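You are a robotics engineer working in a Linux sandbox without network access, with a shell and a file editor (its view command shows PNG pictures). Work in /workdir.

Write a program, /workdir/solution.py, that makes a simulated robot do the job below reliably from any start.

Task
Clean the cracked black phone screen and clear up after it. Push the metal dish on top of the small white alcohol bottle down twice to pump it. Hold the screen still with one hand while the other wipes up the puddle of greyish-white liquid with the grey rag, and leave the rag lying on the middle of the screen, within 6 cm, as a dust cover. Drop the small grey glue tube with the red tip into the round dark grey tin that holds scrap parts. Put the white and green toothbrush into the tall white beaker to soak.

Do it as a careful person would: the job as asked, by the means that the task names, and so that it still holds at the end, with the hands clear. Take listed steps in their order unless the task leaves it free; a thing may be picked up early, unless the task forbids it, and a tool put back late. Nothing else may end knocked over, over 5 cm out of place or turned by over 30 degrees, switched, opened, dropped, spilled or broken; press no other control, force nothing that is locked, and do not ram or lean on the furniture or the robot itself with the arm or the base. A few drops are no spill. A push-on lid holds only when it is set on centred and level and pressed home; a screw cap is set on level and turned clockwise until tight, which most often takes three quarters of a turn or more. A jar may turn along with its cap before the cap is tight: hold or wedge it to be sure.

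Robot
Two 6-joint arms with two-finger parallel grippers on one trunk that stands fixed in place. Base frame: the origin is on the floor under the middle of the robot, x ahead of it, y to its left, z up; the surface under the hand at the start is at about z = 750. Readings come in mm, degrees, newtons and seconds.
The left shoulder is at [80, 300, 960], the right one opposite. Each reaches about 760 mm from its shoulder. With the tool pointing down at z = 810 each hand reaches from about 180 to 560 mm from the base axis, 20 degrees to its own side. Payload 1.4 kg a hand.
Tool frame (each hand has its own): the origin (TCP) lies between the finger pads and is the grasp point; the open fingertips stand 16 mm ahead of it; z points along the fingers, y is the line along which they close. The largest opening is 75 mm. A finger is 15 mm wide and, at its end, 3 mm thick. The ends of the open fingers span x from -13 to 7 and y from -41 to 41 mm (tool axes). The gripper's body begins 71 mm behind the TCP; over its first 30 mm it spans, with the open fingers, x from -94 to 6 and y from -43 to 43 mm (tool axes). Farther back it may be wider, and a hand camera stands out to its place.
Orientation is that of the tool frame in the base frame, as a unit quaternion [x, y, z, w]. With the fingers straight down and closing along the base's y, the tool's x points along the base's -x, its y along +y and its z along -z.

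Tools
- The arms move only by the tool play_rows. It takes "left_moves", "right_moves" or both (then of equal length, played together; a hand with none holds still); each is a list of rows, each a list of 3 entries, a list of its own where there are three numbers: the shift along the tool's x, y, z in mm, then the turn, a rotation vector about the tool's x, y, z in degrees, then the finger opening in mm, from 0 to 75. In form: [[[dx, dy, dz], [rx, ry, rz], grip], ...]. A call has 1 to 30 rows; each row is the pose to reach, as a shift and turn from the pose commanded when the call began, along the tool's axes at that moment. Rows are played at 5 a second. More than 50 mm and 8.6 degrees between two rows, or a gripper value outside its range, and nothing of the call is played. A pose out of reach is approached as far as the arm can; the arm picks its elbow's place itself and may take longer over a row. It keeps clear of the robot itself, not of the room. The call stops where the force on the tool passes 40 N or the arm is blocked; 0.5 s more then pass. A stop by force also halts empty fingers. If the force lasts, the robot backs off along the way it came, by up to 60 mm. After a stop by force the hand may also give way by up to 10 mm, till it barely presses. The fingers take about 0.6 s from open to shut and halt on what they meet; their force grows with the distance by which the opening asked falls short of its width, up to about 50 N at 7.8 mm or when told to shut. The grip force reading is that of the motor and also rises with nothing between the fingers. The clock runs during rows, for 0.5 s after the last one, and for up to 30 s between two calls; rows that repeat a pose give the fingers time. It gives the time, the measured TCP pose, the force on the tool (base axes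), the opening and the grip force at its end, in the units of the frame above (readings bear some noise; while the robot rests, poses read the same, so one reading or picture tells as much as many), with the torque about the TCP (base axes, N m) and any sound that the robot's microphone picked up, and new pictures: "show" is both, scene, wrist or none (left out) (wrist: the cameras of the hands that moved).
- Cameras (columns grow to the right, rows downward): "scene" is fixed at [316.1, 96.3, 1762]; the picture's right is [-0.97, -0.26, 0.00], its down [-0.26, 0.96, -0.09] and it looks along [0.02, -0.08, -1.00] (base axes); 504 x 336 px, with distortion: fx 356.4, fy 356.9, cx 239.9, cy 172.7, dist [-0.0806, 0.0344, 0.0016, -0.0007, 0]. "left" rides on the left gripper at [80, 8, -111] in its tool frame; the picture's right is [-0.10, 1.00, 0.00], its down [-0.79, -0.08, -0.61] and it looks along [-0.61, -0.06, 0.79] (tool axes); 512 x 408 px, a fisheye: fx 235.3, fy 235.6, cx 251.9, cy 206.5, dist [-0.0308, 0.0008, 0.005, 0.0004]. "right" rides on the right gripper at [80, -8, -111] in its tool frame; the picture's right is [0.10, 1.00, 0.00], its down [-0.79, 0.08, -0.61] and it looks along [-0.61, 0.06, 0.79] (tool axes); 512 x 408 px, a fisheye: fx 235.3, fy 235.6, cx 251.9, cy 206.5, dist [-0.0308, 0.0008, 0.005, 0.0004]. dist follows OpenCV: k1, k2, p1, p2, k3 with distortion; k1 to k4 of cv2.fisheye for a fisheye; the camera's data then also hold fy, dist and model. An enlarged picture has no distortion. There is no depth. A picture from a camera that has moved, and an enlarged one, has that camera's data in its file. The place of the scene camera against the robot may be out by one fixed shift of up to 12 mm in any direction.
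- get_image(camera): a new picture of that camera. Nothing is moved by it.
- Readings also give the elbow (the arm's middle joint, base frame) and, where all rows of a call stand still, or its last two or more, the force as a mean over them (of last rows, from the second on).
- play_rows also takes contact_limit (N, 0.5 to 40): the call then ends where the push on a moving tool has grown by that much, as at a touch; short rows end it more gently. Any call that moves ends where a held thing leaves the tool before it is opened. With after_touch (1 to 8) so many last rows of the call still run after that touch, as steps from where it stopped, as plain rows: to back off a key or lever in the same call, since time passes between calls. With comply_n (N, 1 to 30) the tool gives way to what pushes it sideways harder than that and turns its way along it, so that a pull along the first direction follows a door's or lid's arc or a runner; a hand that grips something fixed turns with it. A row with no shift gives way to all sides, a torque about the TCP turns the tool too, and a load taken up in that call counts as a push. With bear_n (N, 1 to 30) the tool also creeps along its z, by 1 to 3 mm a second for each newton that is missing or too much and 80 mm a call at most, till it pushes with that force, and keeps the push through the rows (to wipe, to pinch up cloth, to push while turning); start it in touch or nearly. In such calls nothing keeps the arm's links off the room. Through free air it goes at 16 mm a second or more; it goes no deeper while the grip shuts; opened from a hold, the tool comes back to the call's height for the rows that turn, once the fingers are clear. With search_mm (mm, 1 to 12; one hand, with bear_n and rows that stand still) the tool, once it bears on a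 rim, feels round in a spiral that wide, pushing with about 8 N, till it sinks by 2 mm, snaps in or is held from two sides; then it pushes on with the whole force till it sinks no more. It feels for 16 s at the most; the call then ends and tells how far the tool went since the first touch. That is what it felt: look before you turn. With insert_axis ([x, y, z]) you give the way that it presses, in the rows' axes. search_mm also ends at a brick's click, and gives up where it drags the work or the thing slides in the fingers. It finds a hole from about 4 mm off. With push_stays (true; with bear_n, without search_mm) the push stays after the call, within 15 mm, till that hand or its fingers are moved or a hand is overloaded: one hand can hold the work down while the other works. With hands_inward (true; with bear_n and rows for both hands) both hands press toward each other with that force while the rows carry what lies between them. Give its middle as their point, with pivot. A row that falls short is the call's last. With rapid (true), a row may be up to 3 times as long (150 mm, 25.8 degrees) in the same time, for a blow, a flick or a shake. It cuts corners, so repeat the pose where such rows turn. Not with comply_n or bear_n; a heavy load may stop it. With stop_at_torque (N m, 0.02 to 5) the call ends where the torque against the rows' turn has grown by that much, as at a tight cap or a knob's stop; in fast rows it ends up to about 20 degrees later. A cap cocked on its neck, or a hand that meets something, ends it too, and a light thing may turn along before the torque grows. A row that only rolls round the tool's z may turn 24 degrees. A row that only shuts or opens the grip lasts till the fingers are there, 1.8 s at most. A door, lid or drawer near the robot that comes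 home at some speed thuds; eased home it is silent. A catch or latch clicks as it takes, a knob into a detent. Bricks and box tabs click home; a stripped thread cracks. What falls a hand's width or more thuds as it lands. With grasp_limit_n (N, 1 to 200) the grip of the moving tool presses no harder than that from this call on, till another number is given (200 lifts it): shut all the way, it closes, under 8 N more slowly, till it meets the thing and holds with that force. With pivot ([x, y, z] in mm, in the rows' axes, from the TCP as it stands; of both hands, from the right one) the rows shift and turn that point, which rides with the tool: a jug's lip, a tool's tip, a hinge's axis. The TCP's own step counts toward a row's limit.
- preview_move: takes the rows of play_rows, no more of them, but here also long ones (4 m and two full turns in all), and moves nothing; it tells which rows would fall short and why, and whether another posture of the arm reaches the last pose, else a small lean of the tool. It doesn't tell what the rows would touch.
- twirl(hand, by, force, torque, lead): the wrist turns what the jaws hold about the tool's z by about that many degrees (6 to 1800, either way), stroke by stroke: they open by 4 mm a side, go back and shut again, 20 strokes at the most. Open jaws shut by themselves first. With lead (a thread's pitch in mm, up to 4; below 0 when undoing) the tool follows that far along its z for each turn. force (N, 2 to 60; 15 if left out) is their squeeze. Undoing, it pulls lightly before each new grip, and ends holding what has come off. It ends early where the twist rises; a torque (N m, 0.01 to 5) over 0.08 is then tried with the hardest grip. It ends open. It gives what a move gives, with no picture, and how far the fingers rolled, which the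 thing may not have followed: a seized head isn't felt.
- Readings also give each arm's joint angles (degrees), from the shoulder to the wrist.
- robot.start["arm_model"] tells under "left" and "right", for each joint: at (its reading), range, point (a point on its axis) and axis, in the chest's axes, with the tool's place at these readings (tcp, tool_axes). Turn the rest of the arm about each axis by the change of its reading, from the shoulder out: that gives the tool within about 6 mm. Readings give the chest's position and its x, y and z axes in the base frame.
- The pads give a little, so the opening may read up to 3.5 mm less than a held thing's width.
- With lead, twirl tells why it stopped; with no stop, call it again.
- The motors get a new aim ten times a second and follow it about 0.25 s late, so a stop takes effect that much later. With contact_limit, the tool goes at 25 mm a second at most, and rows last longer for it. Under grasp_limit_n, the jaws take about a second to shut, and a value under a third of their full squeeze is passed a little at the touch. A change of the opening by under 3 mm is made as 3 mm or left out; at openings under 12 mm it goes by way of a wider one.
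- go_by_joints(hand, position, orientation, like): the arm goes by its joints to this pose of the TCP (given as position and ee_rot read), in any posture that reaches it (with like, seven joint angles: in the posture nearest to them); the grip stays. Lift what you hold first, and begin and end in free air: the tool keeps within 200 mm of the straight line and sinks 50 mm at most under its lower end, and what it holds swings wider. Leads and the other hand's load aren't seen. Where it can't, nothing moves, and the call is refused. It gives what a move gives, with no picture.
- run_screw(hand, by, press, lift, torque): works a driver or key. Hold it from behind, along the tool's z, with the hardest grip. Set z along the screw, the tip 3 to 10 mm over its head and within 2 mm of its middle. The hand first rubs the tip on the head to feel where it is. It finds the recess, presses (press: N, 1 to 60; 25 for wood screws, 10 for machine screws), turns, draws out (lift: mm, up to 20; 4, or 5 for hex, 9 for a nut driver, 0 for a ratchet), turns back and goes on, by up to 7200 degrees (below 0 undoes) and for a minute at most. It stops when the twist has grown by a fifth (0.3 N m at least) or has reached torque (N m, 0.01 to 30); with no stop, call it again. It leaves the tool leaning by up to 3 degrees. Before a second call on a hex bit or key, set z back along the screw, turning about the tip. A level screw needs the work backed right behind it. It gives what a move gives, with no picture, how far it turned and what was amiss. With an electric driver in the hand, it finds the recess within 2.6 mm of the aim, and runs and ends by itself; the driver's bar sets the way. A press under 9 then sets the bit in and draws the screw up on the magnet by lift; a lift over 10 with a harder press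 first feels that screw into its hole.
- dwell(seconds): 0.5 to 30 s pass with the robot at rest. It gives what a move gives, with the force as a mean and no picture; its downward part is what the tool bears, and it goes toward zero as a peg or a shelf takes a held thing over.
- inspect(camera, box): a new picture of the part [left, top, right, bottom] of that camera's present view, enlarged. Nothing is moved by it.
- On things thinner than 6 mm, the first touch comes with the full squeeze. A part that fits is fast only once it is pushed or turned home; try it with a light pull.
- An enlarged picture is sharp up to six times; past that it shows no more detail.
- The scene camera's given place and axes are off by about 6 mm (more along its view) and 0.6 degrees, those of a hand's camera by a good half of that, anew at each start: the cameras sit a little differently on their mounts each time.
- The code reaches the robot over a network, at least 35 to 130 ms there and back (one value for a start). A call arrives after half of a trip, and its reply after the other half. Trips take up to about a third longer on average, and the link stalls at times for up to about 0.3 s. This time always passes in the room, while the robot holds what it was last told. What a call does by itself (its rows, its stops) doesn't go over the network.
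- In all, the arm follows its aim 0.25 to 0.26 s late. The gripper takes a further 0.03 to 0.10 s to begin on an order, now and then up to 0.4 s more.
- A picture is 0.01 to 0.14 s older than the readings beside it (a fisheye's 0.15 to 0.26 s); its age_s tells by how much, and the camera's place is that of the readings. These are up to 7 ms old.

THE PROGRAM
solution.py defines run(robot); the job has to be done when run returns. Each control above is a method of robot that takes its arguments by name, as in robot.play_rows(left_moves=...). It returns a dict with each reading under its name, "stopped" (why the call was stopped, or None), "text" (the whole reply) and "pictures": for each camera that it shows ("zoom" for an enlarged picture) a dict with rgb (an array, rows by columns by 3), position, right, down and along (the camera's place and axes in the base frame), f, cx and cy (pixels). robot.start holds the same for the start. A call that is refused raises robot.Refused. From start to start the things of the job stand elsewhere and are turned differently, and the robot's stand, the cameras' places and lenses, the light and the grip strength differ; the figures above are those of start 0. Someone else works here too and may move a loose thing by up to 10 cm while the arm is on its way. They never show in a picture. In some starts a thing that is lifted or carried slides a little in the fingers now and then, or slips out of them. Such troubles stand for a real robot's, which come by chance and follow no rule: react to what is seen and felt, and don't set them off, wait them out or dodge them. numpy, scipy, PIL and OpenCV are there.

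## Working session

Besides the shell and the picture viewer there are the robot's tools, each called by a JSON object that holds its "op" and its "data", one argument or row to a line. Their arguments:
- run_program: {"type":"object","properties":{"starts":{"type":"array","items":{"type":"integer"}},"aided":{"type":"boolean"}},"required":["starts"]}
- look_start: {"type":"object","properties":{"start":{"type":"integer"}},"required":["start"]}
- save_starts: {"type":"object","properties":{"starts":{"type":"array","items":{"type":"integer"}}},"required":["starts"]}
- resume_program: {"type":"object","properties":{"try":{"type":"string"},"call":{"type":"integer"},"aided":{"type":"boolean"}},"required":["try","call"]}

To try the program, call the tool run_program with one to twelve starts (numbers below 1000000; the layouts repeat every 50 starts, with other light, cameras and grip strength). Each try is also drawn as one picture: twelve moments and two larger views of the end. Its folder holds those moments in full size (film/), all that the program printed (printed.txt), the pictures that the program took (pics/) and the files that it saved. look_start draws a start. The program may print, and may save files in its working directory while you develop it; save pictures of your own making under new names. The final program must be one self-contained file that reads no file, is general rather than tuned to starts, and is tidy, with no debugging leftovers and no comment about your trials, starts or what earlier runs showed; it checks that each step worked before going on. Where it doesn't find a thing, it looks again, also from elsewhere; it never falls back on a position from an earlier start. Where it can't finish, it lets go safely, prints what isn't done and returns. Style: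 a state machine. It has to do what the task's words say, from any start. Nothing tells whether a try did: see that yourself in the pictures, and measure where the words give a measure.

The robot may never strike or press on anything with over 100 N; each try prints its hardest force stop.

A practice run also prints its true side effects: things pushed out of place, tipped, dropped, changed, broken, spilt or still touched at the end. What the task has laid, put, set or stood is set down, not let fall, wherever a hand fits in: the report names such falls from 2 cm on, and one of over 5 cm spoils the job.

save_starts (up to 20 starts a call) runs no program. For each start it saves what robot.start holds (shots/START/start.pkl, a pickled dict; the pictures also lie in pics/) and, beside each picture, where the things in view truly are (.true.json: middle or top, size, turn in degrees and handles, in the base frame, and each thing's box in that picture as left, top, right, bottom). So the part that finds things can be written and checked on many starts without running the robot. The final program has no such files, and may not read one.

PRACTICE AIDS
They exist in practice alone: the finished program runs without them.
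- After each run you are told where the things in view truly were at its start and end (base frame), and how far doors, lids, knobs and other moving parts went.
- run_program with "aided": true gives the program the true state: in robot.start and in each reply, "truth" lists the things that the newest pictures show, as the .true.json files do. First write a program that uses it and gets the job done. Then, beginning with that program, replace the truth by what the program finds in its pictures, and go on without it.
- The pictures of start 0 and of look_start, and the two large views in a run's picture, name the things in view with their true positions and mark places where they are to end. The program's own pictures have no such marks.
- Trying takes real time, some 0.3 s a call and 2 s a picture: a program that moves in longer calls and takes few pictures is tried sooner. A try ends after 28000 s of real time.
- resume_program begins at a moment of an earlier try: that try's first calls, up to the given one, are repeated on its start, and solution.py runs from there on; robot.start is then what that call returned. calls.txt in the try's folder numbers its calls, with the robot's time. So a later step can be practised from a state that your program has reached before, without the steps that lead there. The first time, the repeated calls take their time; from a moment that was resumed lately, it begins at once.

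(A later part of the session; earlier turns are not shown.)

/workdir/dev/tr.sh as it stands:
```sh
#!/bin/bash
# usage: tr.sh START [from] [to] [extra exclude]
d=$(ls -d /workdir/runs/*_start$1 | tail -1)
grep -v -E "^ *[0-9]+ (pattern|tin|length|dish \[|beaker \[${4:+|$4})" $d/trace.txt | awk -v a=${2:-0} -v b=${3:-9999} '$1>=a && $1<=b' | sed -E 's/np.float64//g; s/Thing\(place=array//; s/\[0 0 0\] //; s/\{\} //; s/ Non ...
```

{"op": "run_program", "data": {
  "starts": [1,2,3,9,10,12],
  "aided": true
}}

```text
start 1: the program ran to its end; ended at 300 s after 159 calls; force stops 4, the hardest at 42 N; side effects: none; picture: runs/012_start1/film.png
truly, at the start (base frame, mm): alcohol dish middle [675.0, 125.0, 843.0], slid to -0.0 (shut 0.0, open 7.0); grey cleaning rag middle [333.0, -99.0, 767.0], its own corners [[302.0, -85.0, 762.0], [317.0, -73.0, 756.0], [308.0, -84.0, 756.0], [310.0, -99.0, 755.0]], 30% lying open; cracked phone screen middle [347.0, 13.0, 754.0], turned -93.0 degrees; small glue tube middle [413.0, 218.0, 754.0], turned -18.0 degrees; scrap tin middle [400.0, 285.0, 768.0], turned -90.0 degrees; cleaning brush middle [458.0, -124.0, 761.0], turned 45.0 degrees; waste water beaker middle [565.0, 120.0, 811.0], turned -90.0 degrees; heat switch middle [350.0, -375.0, 811.0], turned to -9.0 degrees (shut -9.0, open 9.0); dead camera module middle [400.0, 302.0, 757.0], turned -90.0 degrees; dead camera module middle [408.0, 285.0, 757.0], turned -70.0 degrees; dead camera module middle [400.0, 268.0, 757.0], turned -50.0 degrees; vacuum switch middle [350.0, -405.0, 811.0], turned to -9.0 degrees (shut -9.0, open 9.0); flux syringe middle [430.0, -217.0, 759.0], turned 26.0 degrees; cross precision screwdriver middle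 [437.0, -190.0, 759.0], turned 26.0 degrees; flux brush middle [452.0, -194.0, 756.0], turned 26.0 degrees; double wipe sachet middle [488.0, 231.0, 751.0], turned -74.0 degrees
truly, at the end (base frame, mm): alcohol dish middle [675.0, 125.0, 843.0], slid to -0.0 (shut 0.0, open 7.0); grey cleaning rag middle [349.0, -12.0, 762.0], its own corners [[322.0, -54.0, 759.0], [325.0, -46.0, 763.0], [325.0, 20.0, 777.0], [326.0, 22.0, 759.0]], 50% lying open; cracked phone screen middle [349.0, 10.0, 754.0], turned -93.0 degrees; small glue tube middle [399.0, 286.0, 763.0], turned -1.0 degrees; scrap tin middle [402.0, 285.0, 768.0], turned -87.0 degrees; cleaning brush middle [336.0, -260.0, 761.0], turned 108.0 degrees; waste water beaker middle [565.0, 120.0, 811.0], turned -90.0 degrees; heat switch middle [350.0, -375.0, 811.0], turned to -9.0 degrees (shut -9.0, open 9.0); vacuum switch middle [350.0, -405.0, 811.0], turned to -9.0 degrees (shut -9.0, open 9.0); microscope head middle [467.0, 570.0, 961.0], slid to 30.0 (shut 0.0, open 30.0); focus knob middle [522.0, 538.0, 962.0], turned to 269.8 degrees (shut 0.0, open 270.0); temperature dial middle [349.0, -525.0, 818.0], turned to 0.0 degrees (shut 0.0, open 270.0); dead camera module middle [401.0, 303.0, 757.0], turned -87.0 degrees; heated screen separator middle [413.0, -455.0, 790.0], turned -90.0 degrees; dead camera module middle [410.0, 286.0, 757.0], turned -67.0 degrees; dead camera module middle [403.0, 269.0, 757.0], turned -47.0 degrees
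truly, parts that move: alcohol dish slides from 0 (shut) to 7 (open) mm: -0 at the start, -0 to 7 on the way, -0 at the end; heat switch turns from -9 (shut) to 9 (open) degrees: -9 at the start, -9 to -9 on the way, -9 at the end; vacuum switch turns from -9 (shut) to 9 (open) degrees: -9 at the start, -9 to -9 on the way, -9 at the end; tweezer leaf turns from 0 (shut) to 3 (open) degrees: -0 at the start, -0 to -0 on the way, -0 at the end; microscope head slides from 0 (shut) to 30 (open) mm: 30 at the start, 30 to 30 on the way, 30 at the end; temperature dial turns from 0 (shut) to 270 (open) degrees: -0 at the start, -0 to -0 on the way, 0 at the end; focus knob turns from 0 (shut) to 270 (open) degrees: 269.8 at the start, 269.8 to 269.8 on the way, 269.8 at the end; flip phone lid turns from 0 (shut) to 160 (open) degrees: -0 at the start, -0 to -0 on the way, -0 at the end
Not done: put the toothbrush into the beaker (the right arm stopped in row 2 (right hand): the force on the tool passed its limit at 40 N (the readings are from after the stop); the commanded pose is now the measured one).

start 2: the program ran to its end; ended at 308 s after 164 calls; force stops 4, the hardest at 42 N; side effects: none; picture: runs/012_start2/film.png
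truly, at the start (base frame, mm): alcohol dish middle [675.0, 125.0, 843.0], slid to -0.0 (shut 0.0, open 7.0); grey cleaning rag middle [333.0, -99.0, 767.0], its own corners [[302.0, -85.0, 762.0], [317.0, -73.0, 756.0], [308.0, -84.0, 756.0], [310.0, -99.0, 755.0]], 30% lying open; cracked phone screen middle [347.0, 13.0, 754.0], turned -93.0 degrees; small glue tube middle [321.0, 260.0, 754.0], turned 87.0 degrees; scrap tin middle [400.0, 285.0, 768.0], turned -90.0 degrees; cleaning brush middle [458.0, -124.0, 761.0], turned 45.0 degrees; waste water beaker middle [565.0, 120.0, 811.0], turned -90.0 degrees; heat switch middle [350.0, -375.0, 811.0], turned to -9.0 degrees (shut -9.0, open 9.0); dead camera module middle [400.0, 302.0, 757.0], turned -90.0 degrees; dead camera module middle [408.0, 285.0, 757.0], turned -70.0 degrees; dead camera module middle [400.0, 268.0, 757.0], turned -50.0 degrees; vacuum switch middle [350.0, -405.0, 811.0], turned to -9.0 degrees (shut -9.0, open 9.0); flux syringe middle [430.0, -217.0, 759.0], turned 26.0 degrees; cross precision screwdriver middle [437.0, -190.0, 759.0], turned 26.0 degrees; flux brush middle [452.0, -194.0, 756.0], turned 26.0 degrees; double wipe sachet middle [488.0, 231.0, 751.0], turned -74.0 degrees
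truly, at the end (base frame, mm): alcohol dish middle [675.0, 125.0, 843.0], slid to -0.0 (shut 0.0, open 7.0); grey cleaning rag middle [347.0, 8.0, 771.0], its own corners [[319.0, 22.0, 777.0], [338.0, 35.0, 767.0], [326.0, 29.0, 761.0], [324.0, 20.0, 759.0]], 27% lying open; cracked phone screen middle [348.0, 10.0, 754.0], turned -93.0 degrees; small glue tube middle [399.0, 281.0, 761.0], turned 169.0 degrees; scrap tin middle [400.0, 285.0, 768.0], turned -90.0 degrees; cleaning brush middle [331.0, -253.0, 761.0], turned 102.0 degrees; waste water beaker middle [565.0, 120.0, 811.0], turned -90.0 degrees; heat switch middle [350.0, -375.0, 811.0], turned to -9.0 degrees (shut -9.0, open 9.0); vacuum switch middle [350.0, -405.0, 811.0], turned to -9.0 degrees (shut -9.0, open 9.0); microscope head middle [467.0, 570.0, 961.0], slid to 30.0 (shut 0.0, open 30.0); temperature dial middle [349.0, -525.0, 818.0], turned to 0.0 degrees (shut 0.0, open 270.0); focus knob middle [522.0, 538.0, 962.0], turned to 269.8 degrees (shut 0.0, open 270.0); dead camera module middle [400.0, 302.0, 757.0], turned -90.0 degrees; heated screen separator middle [413.0, -455.0, 790.0], turned -90.0 degrees; dead camera module middle [409.0, 287.0, 757.0], turned -69.0 degrees; dead camera module middle [400.0, 262.0, 757.0], turned -49.0 degrees
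truly, parts that move: alcohol dish slides from 0 (shut) to 7 (open) mm: -0 at the start, -0 to 7 on the way, -0 at the end; heat switch turns from -9 (shut) to 9 (open) degrees: -9 at the start, -9 to -9 on the way, -9 at the end; vacuum switch turns from -9 (shut) to 9 (open) degrees: -9 at the start, -9 to -9 on the way, -9 at the end; tweezer leaf turns from 0 (shut) to 3 (open) degrees: -0 at the start, -0 to -0 on the way, -0 at the end; microscope head slides from 0 (shut) to 30 (open) mm: 30 at the start, 30 to 30 on the way, 30 at the end; temperature dial turns from 0 (shut) to 270 (open) degrees: -0 at the start, -0 to -0 on the way, 0 at the end; focus knob turns from 0 (shut) to 270 (open) degrees: 269.8 at the start, 269.8 to 269.8 on the way, 269.8 at the end; flip phone lid turns from 0 (shut) to 160 (open) degrees: -0 at the start, -0 to -0 on the way, -0 at the end
Not done: put the toothbrush into the beaker (the right arm stopped in row 6 (right hand): the force on the tool passed its limit at 40 N (the readings are from after the stop); the commanded pose is now the measured one).

start 3: the program ran to its end; ended at 313 s after 168 calls; force stops 4, the hardest at 42 N; side effects: none; picture: runs/012_start3/film.png
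truly, at the start (base frame, mm): alcohol dish middle [675.0, 125.0, 843.0], slid to -0.0 (shut 0.0, open 7.0); grey cleaning rag middle [333.0, -99.0, 767.0], its own corners [[302.0, -85.0, 762.0], [317.0, -73.0, 756.0], [308.0, -84.0, 756.0], [310.0, -99.0, 755.0]], 30% lying open; cracked phone screen middle [347.0, 13.0, 754.0], turned -93.0 degrees; small glue tube middle [358.0, 199.0, 754.0], turned -143.0 degrees; scrap tin middle [400.0, 285.0, 768.0], turned -90.0 degrees; cleaning brush middle [458.0, -124.0, 761.0], turned 45.0 degrees; waste water beaker middle [565.0, 120.0, 811.0], turned -90.0 degrees; heat switch middle [350.0, -375.0, 811.0], turned to -9.0 degrees (shut -9.0, open 9.0); dead camera module middle [400.0, 302.0, 757.0], turned -90.0 degrees; dead camera module middle [408.0, 285.0, 757.0], turned -70.0 degrees; dead camera module middle [400.0, 268.0, 757.0], turned -50.0 degrees; vacuum switch middle [350.0, -405.0, 811.0], turned to -9.0 degrees (shut -9.0, open 9.0); flux syringe middle [430.0, -217.0, 759.0], turned 26.0 degrees; cross precision screwdriver middle [437.0, -190.0, 759.0], turned 26.0 degrees; flux brush middle [452.0, -194.0, 756.0], turned 26.0 degrees; double wipe sachet middle [488.0, 231.0, 751.0], turned -74.0 degrees
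truly, at the end (base frame, mm): alcohol dish middle [675.0, 125.0, 843.0], slid to -0.0 (shut 0.0, open 7.0); grey cleaning rag middle [349.0, -3.0, 769.0], its own corners [[316.0, -12.0, 782.0], [331.0, 15.0, 780.0], [322.0, 9.0, 775.0], [324.0, 18.0, 758.0]], 32% lying open; cracked phone screen middle [349.0, 9.0, 754.0], turned -94.0 degrees; small glue tube middle [399.0, 277.0, 763.0], turned 163.0 degrees; scrap tin middle [400.0, 285.0, 768.0], turned -90.0 degrees; cleaning brush middle [328.0, -261.0, 761.0], turned 96.0 degrees; waste water beaker middle [565.0, 120.0, 811.0], turned -90.0 degrees; heat switch middle [350.0, -375.0, 811.0], turned to 9.0 degrees (shut -9.0, open 9.0); vacuum switch middle [350.0, -405.0, 811.0], turned to -9.0 degrees (shut -9.0, open 9.0); microscope head middle [467.0, 570.0, 961.0], slid to 30.0 (shut 0.0, open 30.0); focus knob middle [522.0, 538.0, 962.0], turned to 269.8 degrees (shut 0.0, open 270.0); temperature dial middle [349.0, -525.0, 818.0], turned to 0.0 degrees (shut 0.0, open 270.0); dead camera module middle [400.0, 302.0, 757.0], turned -90.0 degrees; dead camera module middle [409.0, 288.0, 757.0], turned -70.0 degrees; dead camera module middle [400.0, 268.0, 757.0], turned -50.0 degrees; heated screen separator middle [412.0, -455.0, 790.0], turned -90.0 degrees
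truly, parts that move: alcohol dish slides from 0 (shut) to 7 (open) mm: -0 at the start, -0 to 7 on the way, -0 at the end; heat switch turns from -9 (shut) to 9 (open) degrees: -9 at the start, -9 to 9 on the way, 9 at the end; vacuum switch turns from -9 (shut) to 9 (open) degrees: -9 at the start, -9 to -9 on the way, -9 at the end; tweezer leaf turns from 0 (shut) to 3 (open) degrees: -0 at the start, -0 to -0 on the way, -0 at the end; microscope head slides from 0 (shut) to 30 (open) mm: 30 at the start, 30 to 30 on the way, 30 at the end; temperature dial turns from 0 (shut) to 270 (open) degrees: -0 at the start, -0 to -0 on the way, 0 at the end; focus knob turns from 0 (shut) to 270 (open) degrees: 269.8 at the start, 269.8 to 269.8 on the way, 269.8 at the end; flip phone lid turns from 0 (shut) to 160 (open) degrees: -0 at the start, -0 to -0 on the way, -0 at the end
Not done: put the toothbrush into the beaker (the right arm stopped in row 7 (right hand): the force on the tool passed its limit at 41 N (the readings are from after the stop); the commanded pose is now the measured one).

start 9: the program ran to its end; ended at 279 s after 144 calls; force stops 0; side effects: none; picture: runs/012_start9/film.png
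truly, at the start (base frame, mm): alcohol dish middle [725.0, 25.0, 843.0], slid to -0.0 (shut 0.0, open 7.0); grey cleaning rag middle [383.0, -199.0, 767.0], its own corners [[352.0, -185.0, 762.0], [367.0, -173.0, 756.0], [358.0, -184.0, 756.0], [360.0, -199.0, 755.0]], 30% lying open; cracked phone screen middle [397.0, -87.0, 754.0], turned -93.0 degrees; small glue tube middle [404.0, 112.0, 754.0], turned -3.0 degrees; scrap tin middle [450.0, 185.0, 768.0], turned -90.0 degrees; cleaning brush middle [508.0, -224.0, 761.0], turned 45.0 degrees; waste water beaker middle [615.0, 20.0, 811.0], turned -90.0 degrees; tweezer leaf middle [439.0, -279.0, 757.0], turned to -0.0 degrees (shut 0.0, open 3.0); black tweezers middle [437.0, -282.0, 754.0], turned -132.0 degrees; cross precision screwdriver middle [487.0, -290.0, 759.0], turned 26.0 degrees; flux syringe middle [480.0, -317.0, 759.0], turned 26.0 degrees; flux brush middle [502.0, -294.0, 756.0], turned 26.0 degrees; steel probe middle [498.0, -274.0, 755.0], turned 18.0 degrees; dead camera module middle [450.0, 202.0, 757.0], turned -90.0 degrees; nylon pry stick middle [502.0, -260.0, 754.0], turned 26.0 degrees; dead camera module middle [458.0, 185.0, 757.0], turned -70.0 degrees
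truly, at the end (base frame, mm): alcohol dish middle [725.0, 25.0, 843.0], slid to -0.0 (shut 0.0, open 7.0); grey cleaning rag middle [395.0, -94.0, 771.0], its own corners [[368.0, -80.0, 781.0], [387.0, -66.0, 775.0], [372.0, -78.0, 765.0], [370.0, -79.0, 758.0]], 27% lying open; cracked phone screen middle [397.0, -89.0, 754.0], turned -93.0 degrees; small glue tube middle [444.0, 184.0, 761.0], turned -24.0 degrees; scrap tin middle [450.0, 185.0, 768.0], turned -90.0 degrees; cleaning brush middle [619.0, 22.0, 819.0], turned -145.0 degrees; waste water beaker middle [615.0, 20.0, 811.0], turned -90.0 degrees; microscope head middle [517.0, 470.0, 961.0], slid to 30.0 (shut 0.0, open 30.0); focus knob middle [572.0, 438.0, 962.0], turned to 269.8 degrees (shut 0.0, open 270.0); heat switch middle [400.0, -475.0, 811.0], turned to -9.0 degrees (shut -9.0, open 9.0); vacuum switch middle [400.0, -505.0, 811.0], turned to -9.0 degrees (shut -9.0, open 9.0); tweezer leaf middle [439.0, -279.0, 757.0], turned to -0.0 degrees (shut 0.0, open 3.0); black tweezers middle [437.0, -282.0, 754.0], turned -132.0 degrees; cross precision screwdriver middle [487.0, -290.0, 759.0], turned 26.0 degrees; flux syringe middle [480.0, -317.0, 759.0], turned 26.0 degrees; dead camera module middle [450.0, 202.0, 757.0], turned -90.0 degrees
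truly, parts that move: alcohol dish slides from 0 (shut) to 7 (open) mm: -0 at the start, -0 to 7 on the way, -0 at the end; tweezer leaf turns from 0 (shut) to 3 (open) degrees: -0 at the start, -0 to -0 on the way, -0 at the end; heat switch turns from -9 (shut) to 9 (open) degrees: -9 at the start, -9 to -9 on the way, -9 at the end; vacuum switch turns from -9 (shut) to 9 (open) degrees: -9 at the start, -9 to -9 on the way, -9 at the end; microscope head slides from 0 (shut) to 30 (open) mm: 30 at the start, 30 to 30 on the way, 30 at the end; focus knob turns from 0 (shut) to 270 (open) degrees: 269.8 at the start, 269.8 to 269.8 on the way, 269.8 at the end; flip phone lid turns from 0 (shut) to 160 (open) degrees: -0 at the start, -0 to -0 on the way, -0 at the end
The job is done.

start 10: the program ran to its end; ended at 270 s after 151 calls; force stops 0; side effects: none; picture: runs/012_start10/film.png
truly, at the start (base frame, mm): alcohol dish middle [675.0, 25.0, 843.0], slid to -0.0 (shut 0.0, open 7.0); grey cleaning rag middle [333.0, -199.0, 767.0], its own corners [[302.0, -185.0, 762.0], [317.0, -173.0, 756.0], [308.0, -184.0, 756.0], [310.0, -199.0, 755.0]], 30% lying open; cracked phone screen middle [347.0, -87.0, 754.0], turned -93.0 degrees; small glue tube middle [316.0, 116.0, 754.0], turned -82.0 degrees; scrap tin middle [402.0, 166.0, 768.0], turned 10.0 degrees; cleaning brush middle [458.0, -224.0, 761.0], turned 45.0 degrees; waste water beaker middle [565.0, 20.0, 811.0], turned -90.0 degrees; cross precision screwdriver middle [437.0, -290.0, 759.0], turned 26.0 degrees; tweezer leaf middle [389.0, -279.0, 757.0], turned to -0.0 degrees (shut 0.0, open 3.0); flux syringe middle [430.0, -317.0, 759.0], turned 26.0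 degrees; black tweezers middle [387.0, -282.0, 754.0], turned -132.0 degrees; flux brush middle [452.0, -294.0, 756.0], turned 26.0 degrees; steel probe middle [448.0, -274.0, 755.0], turned 18.0 degrees; nylon pry stick middle [452.0, -260.0, 754.0], turned 26.0 degrees; dead camera module middle [401.0, 174.0, 757.0], turned 31.0 degrees; dead camera module middle [419.0, 169.0, 757.0], turned 50.0 degrees
truly, at the end (base frame, mm): alcohol dish middle [675.0, 25.0, 843.0], slid to -0.0 (shut 0.0, open 7.0); grey cleaning rag middle [348.0, -113.0, 763.0], its own corners [[323.0, -157.0, 759.0], [324.0, -146.0, 763.0], [325.0, -75.0, 772.0], [325.0, -81.0, 761.0]], 52% lying open; cracked phone screen middle [348.0, -89.0, 754.0], turned -93.0 degrees; small glue tube middle [396.0, 161.0, 762.0], turned -20.0 degrees; scrap tin middle [402.0, 166.0, 768.0], turned 10.0 degrees; cleaning brush middle [568.0, 25.0, 819.0], turned -148.0 degrees; waste water beaker middle [565.0, 20.0, 811.0], turned -90.0 degrees; microscope head middle [467.0, 470.0, 961.0], slid to 30.0 (shut 0.0, open 30.0); focus knob middle [522.0, 438.0, 962.0], turned to 269.8 degrees (shut 0.0, open 270.0); heat switch middle [350.0, -475.0, 811.0], turned to -9.0 degrees (shut -9.0, open 9.0); vacuum switch middle [350.0, -505.0, 811.0], turned to -9.0 degrees (shut -9.0, open 9.0); tweezer leaf middle [388.0, -278.0, 757.0], turned to -0.0 degrees (shut 0.0, open 3.0); cross precision screwdriver middle [437.0, -290.0, 759.0], turned 26.0 degrees; black tweezers middle [385.0, -281.0, 754.0], turned -130.0 degrees; flux syringe middle [430.0, -317.0, 759.0], turned 26.0 degrees; flux brush middle [452.0, -294.0, 756.0], turned 26.0 degrees
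truly, parts that move: alcohol dish slides from 0 (shut) to 7 (open) mm: -0 at the start, -0 to 7 on the way, -0 at the end; tweezer leaf turns from 0 (shut) to 3 (open) degrees: -0 at the start, -0 to -0 on the way, -0 at the end; heat switch turns from -9 (shut) to 9 (open) degrees: -9 at the start, -9 to -9 on the way, -9 at the end; microscope head slides from 0 (shut) to 30 (open) mm: 30 at the start, 30 to 30 on the way, 30 at the end; focus knob turns from 0 (shut) to 270 (open) degrees: 269.8 at the start, 269.8 to 269.8 on the way, 269.8 at the end; vacuum switch turns from -9 (shut) to 9 (open) degrees: -9 at the start, -9 to -9 on the way, -9 at the end; flip phone lid turns from 0 (shut) to 160 (open) degrees: -0 at the start, -0 to -0 on the way, -0 at the end
The job is done.

start 12: the program ran to its end; ended at 267 s after 149 calls; force stops 0; side effects: none; picture: runs/012_start12/film.png
truly, at the start (base frame, mm): alcohol dish middle [725.0, 75.0, 843.0], slid to -0.0 (shut 0.0, open 7.0); grey cleaning rag middle [383.0, -149.0, 767.0], its own corners [[352.0, -135.0, 762.0], [367.0, -123.0, 756.0], [358.0, -134.0, 756.0], [360.0, -149.0, 755.0]], 30% lying open; cracked phone screen middle [397.0, -37.0, 754.0], turned -93.0 degrees; small glue tube middle [370.0, 247.0, 754.0], turned -152.0 degrees; scrap tin middle [450.0, 235.0, 768.0], turned -90.0 degrees; cleaning brush middle [508.0, -174.0, 761.0], turned 45.0 degrees; waste water beaker middle [615.0, 70.0, 811.0], turned -90.0 degrees; heat switch middle [400.0, -425.0, 811.0], turned to -9.0 degrees (shut -9.0, open 9.0); dead camera module middle [450.0, 252.0, 757.0], turned -90.0 degrees; tweezer leaf middle [439.0, -229.0, 757.0], turned to -0.0 degrees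 (shut 0.0, open 3.0); flux syringe middle [480.0, -267.0, 759.0], turned 26.0 degrees; cross precision screwdriver middle [487.0, -240.0, 759.0], turned 26.0 degrees; dead camera module middle [458.0, 235.0, 757.0], turned -70.0 degrees; black tweezers middle [437.0, -232.0, 754.0], turned -132.0 degrees; dead camera module middle [450.0, 218.0, 757.0], turned -50.0 degrees; vacuum switch middle [400.0, -455.0, 811.0], turned to -9.0 degrees (shut -9.0, open 9.0)
truly, at the end (base frame, mm): alcohol dish middle [727.0, 74.0, 843.0], slid to -0.0 (shut 0.0, open 7.0); grey cleaning rag middle [395.0, -42.0, 772.0], its own corners [[366.0, -28.0, 778.0], [388.0, -13.0, 770.0], [375.0, -17.0, 765.0], [372.0, -31.0, 760.0]], 28% lying open; cracked phone screen middle [398.0, -40.0, 754.0], turned -93.0 degrees; small glue tube middle [446.0, 237.0, 762.0], turned 180.0 degrees; scrap tin middle [450.0, 235.0, 768.0], turned -90.0 degrees; cleaning brush middle [619.0, 76.0, 819.0], turned -163.0 degrees; waste water beaker middle [615.0, 70.0, 811.0], turned -90.0 degrees; heat switch middle [400.0, -425.0, 811.0], turned to -9.0 degrees (shut -9.0, open 9.0); vacuum switch middle [400.0, -455.0, 811.0], turned to -9.0 degrees (shut -9.0, open 9.0); microscope head middle [517.0, 520.0, 961.0], slid to 30.0 (shut 0.0, open 30.0); focus knob middle [572.0, 488.0, 962.0], turned to 269.8 degrees (shut 0.0, open 270.0); dead camera module middle [450.0, 252.0, 757.0], turned -90.0 degrees; dead camera module middle [458.0, 235.0, 757.0], turned -70.0 degrees; dead camera module middle [450.0, 218.0, 757.0], turned -50.0 degrees; tweezer leaf middle [439.0, -229.0, 757.0], turned to -0.0 degrees (shut 0.0, open 3.0); temperature dial middle [399.0, -575.0, 818.0], turned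 to -0.0 degrees (shut 0.0, open 270.0)
truly, parts that move: alcohol dish slides from 0 (shut) to 7 (open) mm: -0 at the start, -0 to 7 on the way, -0 at the end; heat switch turns from -9 (shut) to 9 (open) degrees: -9 at the start, -9 to -9 on the way, -9 at the end; tweezer leaf turns from 0 (shut) to 3 (open) degrees: -0 at the start, -0 to -0 on the way, -0 at the end; vacuum switch turns from -9 (shut) to 9 (open) degrees: -9 at the start, -9 to -9 on the way, -9 at the end; microscope head slides from 0 (shut) to 30 (open) mm: 30 at the start, 30 to 30 on the way, 30 at the end; focus knob turns from 0 (shut) to 270 (open) degrees: 269.8 at the start, 269.8 to 269.8 on the way, 269.8 at the end; temperature dial turns from 0 (shut) to 270 (open) degrees: -0 at the start, -0 to -0 on the way, -0 at the end; flip phone lid turns from 0 (shut) to 160 (open) degrees: -0 at the start, -0 to -0 on the way, -0 at the end
The job is done.
```

```bash
cd /workdir/dev; ./tr.sh 3 0 9999 'learn' | grep -n -E "STATE|TROUBLE|lay at|best" | tail -32 | cut -c1-170; ./tr.sh 3 0 9999 'learn' | grep -B8 -m1 TROUBLE
```

```text
34: 20 best 0.00 (array([62., 0., 0.]), 0, array([22.4, 37.9, 112. , 21.4, 62.9, 23.5]))
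44: 29 STATE take_rag
45: 29 best 15.00 (array([0., 0., 0.]), 62, array([33.1, 35.3, 107.3, 35.8, 90.6, 32.6]))
54: 36 STATE wipe
77: 59 STATE lay_rag
87: 67 STATE take_tube
88: 67 best 21.80 (array([-14., -0., -0.]), 30, array([13.9, 31.8, 117.4, 31.9, 88.9, 53.3]))
102: 75 STATE drop_tube
103: 75 best 29.99 (array([-13.8, -2.4, 0.9]), 18, array([2.9, 35.6, 104.7, 41.3, 88.6, -3.3]))
117: 87 STATE take_brush
119: 92 STATE grip_brush
120: 92 best -inf None
121: 92 best 4.80 (array([0., 0., 0.]), 32, array([26.4, 54.5, 72.5, 50.5, 89.9, -18.7]))
133:102 STATE turn_brush
134:102 best 6.00 (array([-34., -0., -0.]), 36, array([-20. , 30.6, 125.8, 30.4, 71.9, 63.7]))
135:102 lay at ([337.3, -265.4, 762.]), yaw=96 10.16 1782
143:109 STATE grip_brush
144:109 best 6.00 (array([-34., -0., -0.]), 36, array([-20.1, 30.5, 126.6, 30.1, 71.9, 63.6]))
156:119 TROUBLE the right arm stopped in row 6 (right hand): the force on the tool passed its limit at 42 N (the readings are from after the stop); the commanded pose is 
160:121 STATE take_brush
162:126 STATE grip_brush
163:126 best 6.00 (array([-34., -0., -0.]), 36, array([-19.9, 30.1, 127.1, 30.2, 72.1, 63.1]))
174:135 TROUBLE the right arm stopped in row 5 (right hand): the force on the tool passed its limit at 40 N (the readings are from after the stop); the commanded pose is 
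178:137 STATE take_brush
180:142 STATE grip_brush
181:142 best 6.00 (array([-34., -0., -0.]), 36, array([-19.8, 30. , 127.1, 30.1, 72.2, 63.3]))
192:151 TROUBLE the right arm stopped in row 6 (right hand): the force on the tool passed its limit at 40 N (the readings are from after the stop); the commanded pose is 
196:153 STATE take_brush
198:158 STATE grip_brush
199:158 best 6.00 (array([-34., -0., -0.]), 36, array([-19.7, 29.9, 127.2, 30.1, 72.3, 63.5]))
210:167 TROUBLE the right arm stopped in row 7 (right hand): the force on the tool passed its limit at 41 N (the readings are from after the stop); the commanded pose is 
214:169 STATE review
112 spot brush ([334.9, -266.4, 762.]), yaw=(96.0)
113 play right 6 tips [337.6 -299.4 785.3] miss [-0.9 0.7 -1.2] F [1. -0.1 2.5] w 35.70 t222.00
114 spot brush ([335.9, -266.1, 762.]), yaw=(96.8)
115 play right 5 tips [340. -299.6 784.2] miss [0.2 0.1 11.6] F [-2.9 -0.2 11.2] w 35.80 t224.00
116 play right 4 tips [340.5 -296.5 782.7] miss [0.6 3. 9.9] F [-3.5 -0.2 19.3] w 35.80 t225.40
117 play right 4 tips [340.2 -296.4 781.8] miss [0.3 3.1 9.] F [-3.2 -1.1 25.] w 35.80 t226.80
118 play right 4 tips [340.1 -296.7 781.3] miss [0.3 2.8 8.4] F [-1.3 -1.9 30.5] w 35.80 t228.10
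119 play right 9 tips [331.9 -288.7 790.3] miss [-7.4 10.2 32.7] F [-0.3 -0.7 6.6] w 35.40 stopped in row 6 (right hand): the force on the tool passed its limit at 42 N (the readings are from after the stop); the command
119 TROUBLE the right arm stopped in row 6 (right hand): the force on the tool passed its limit at 42 N (the readings are from after the stop); the commanded pose is now the measured one
```

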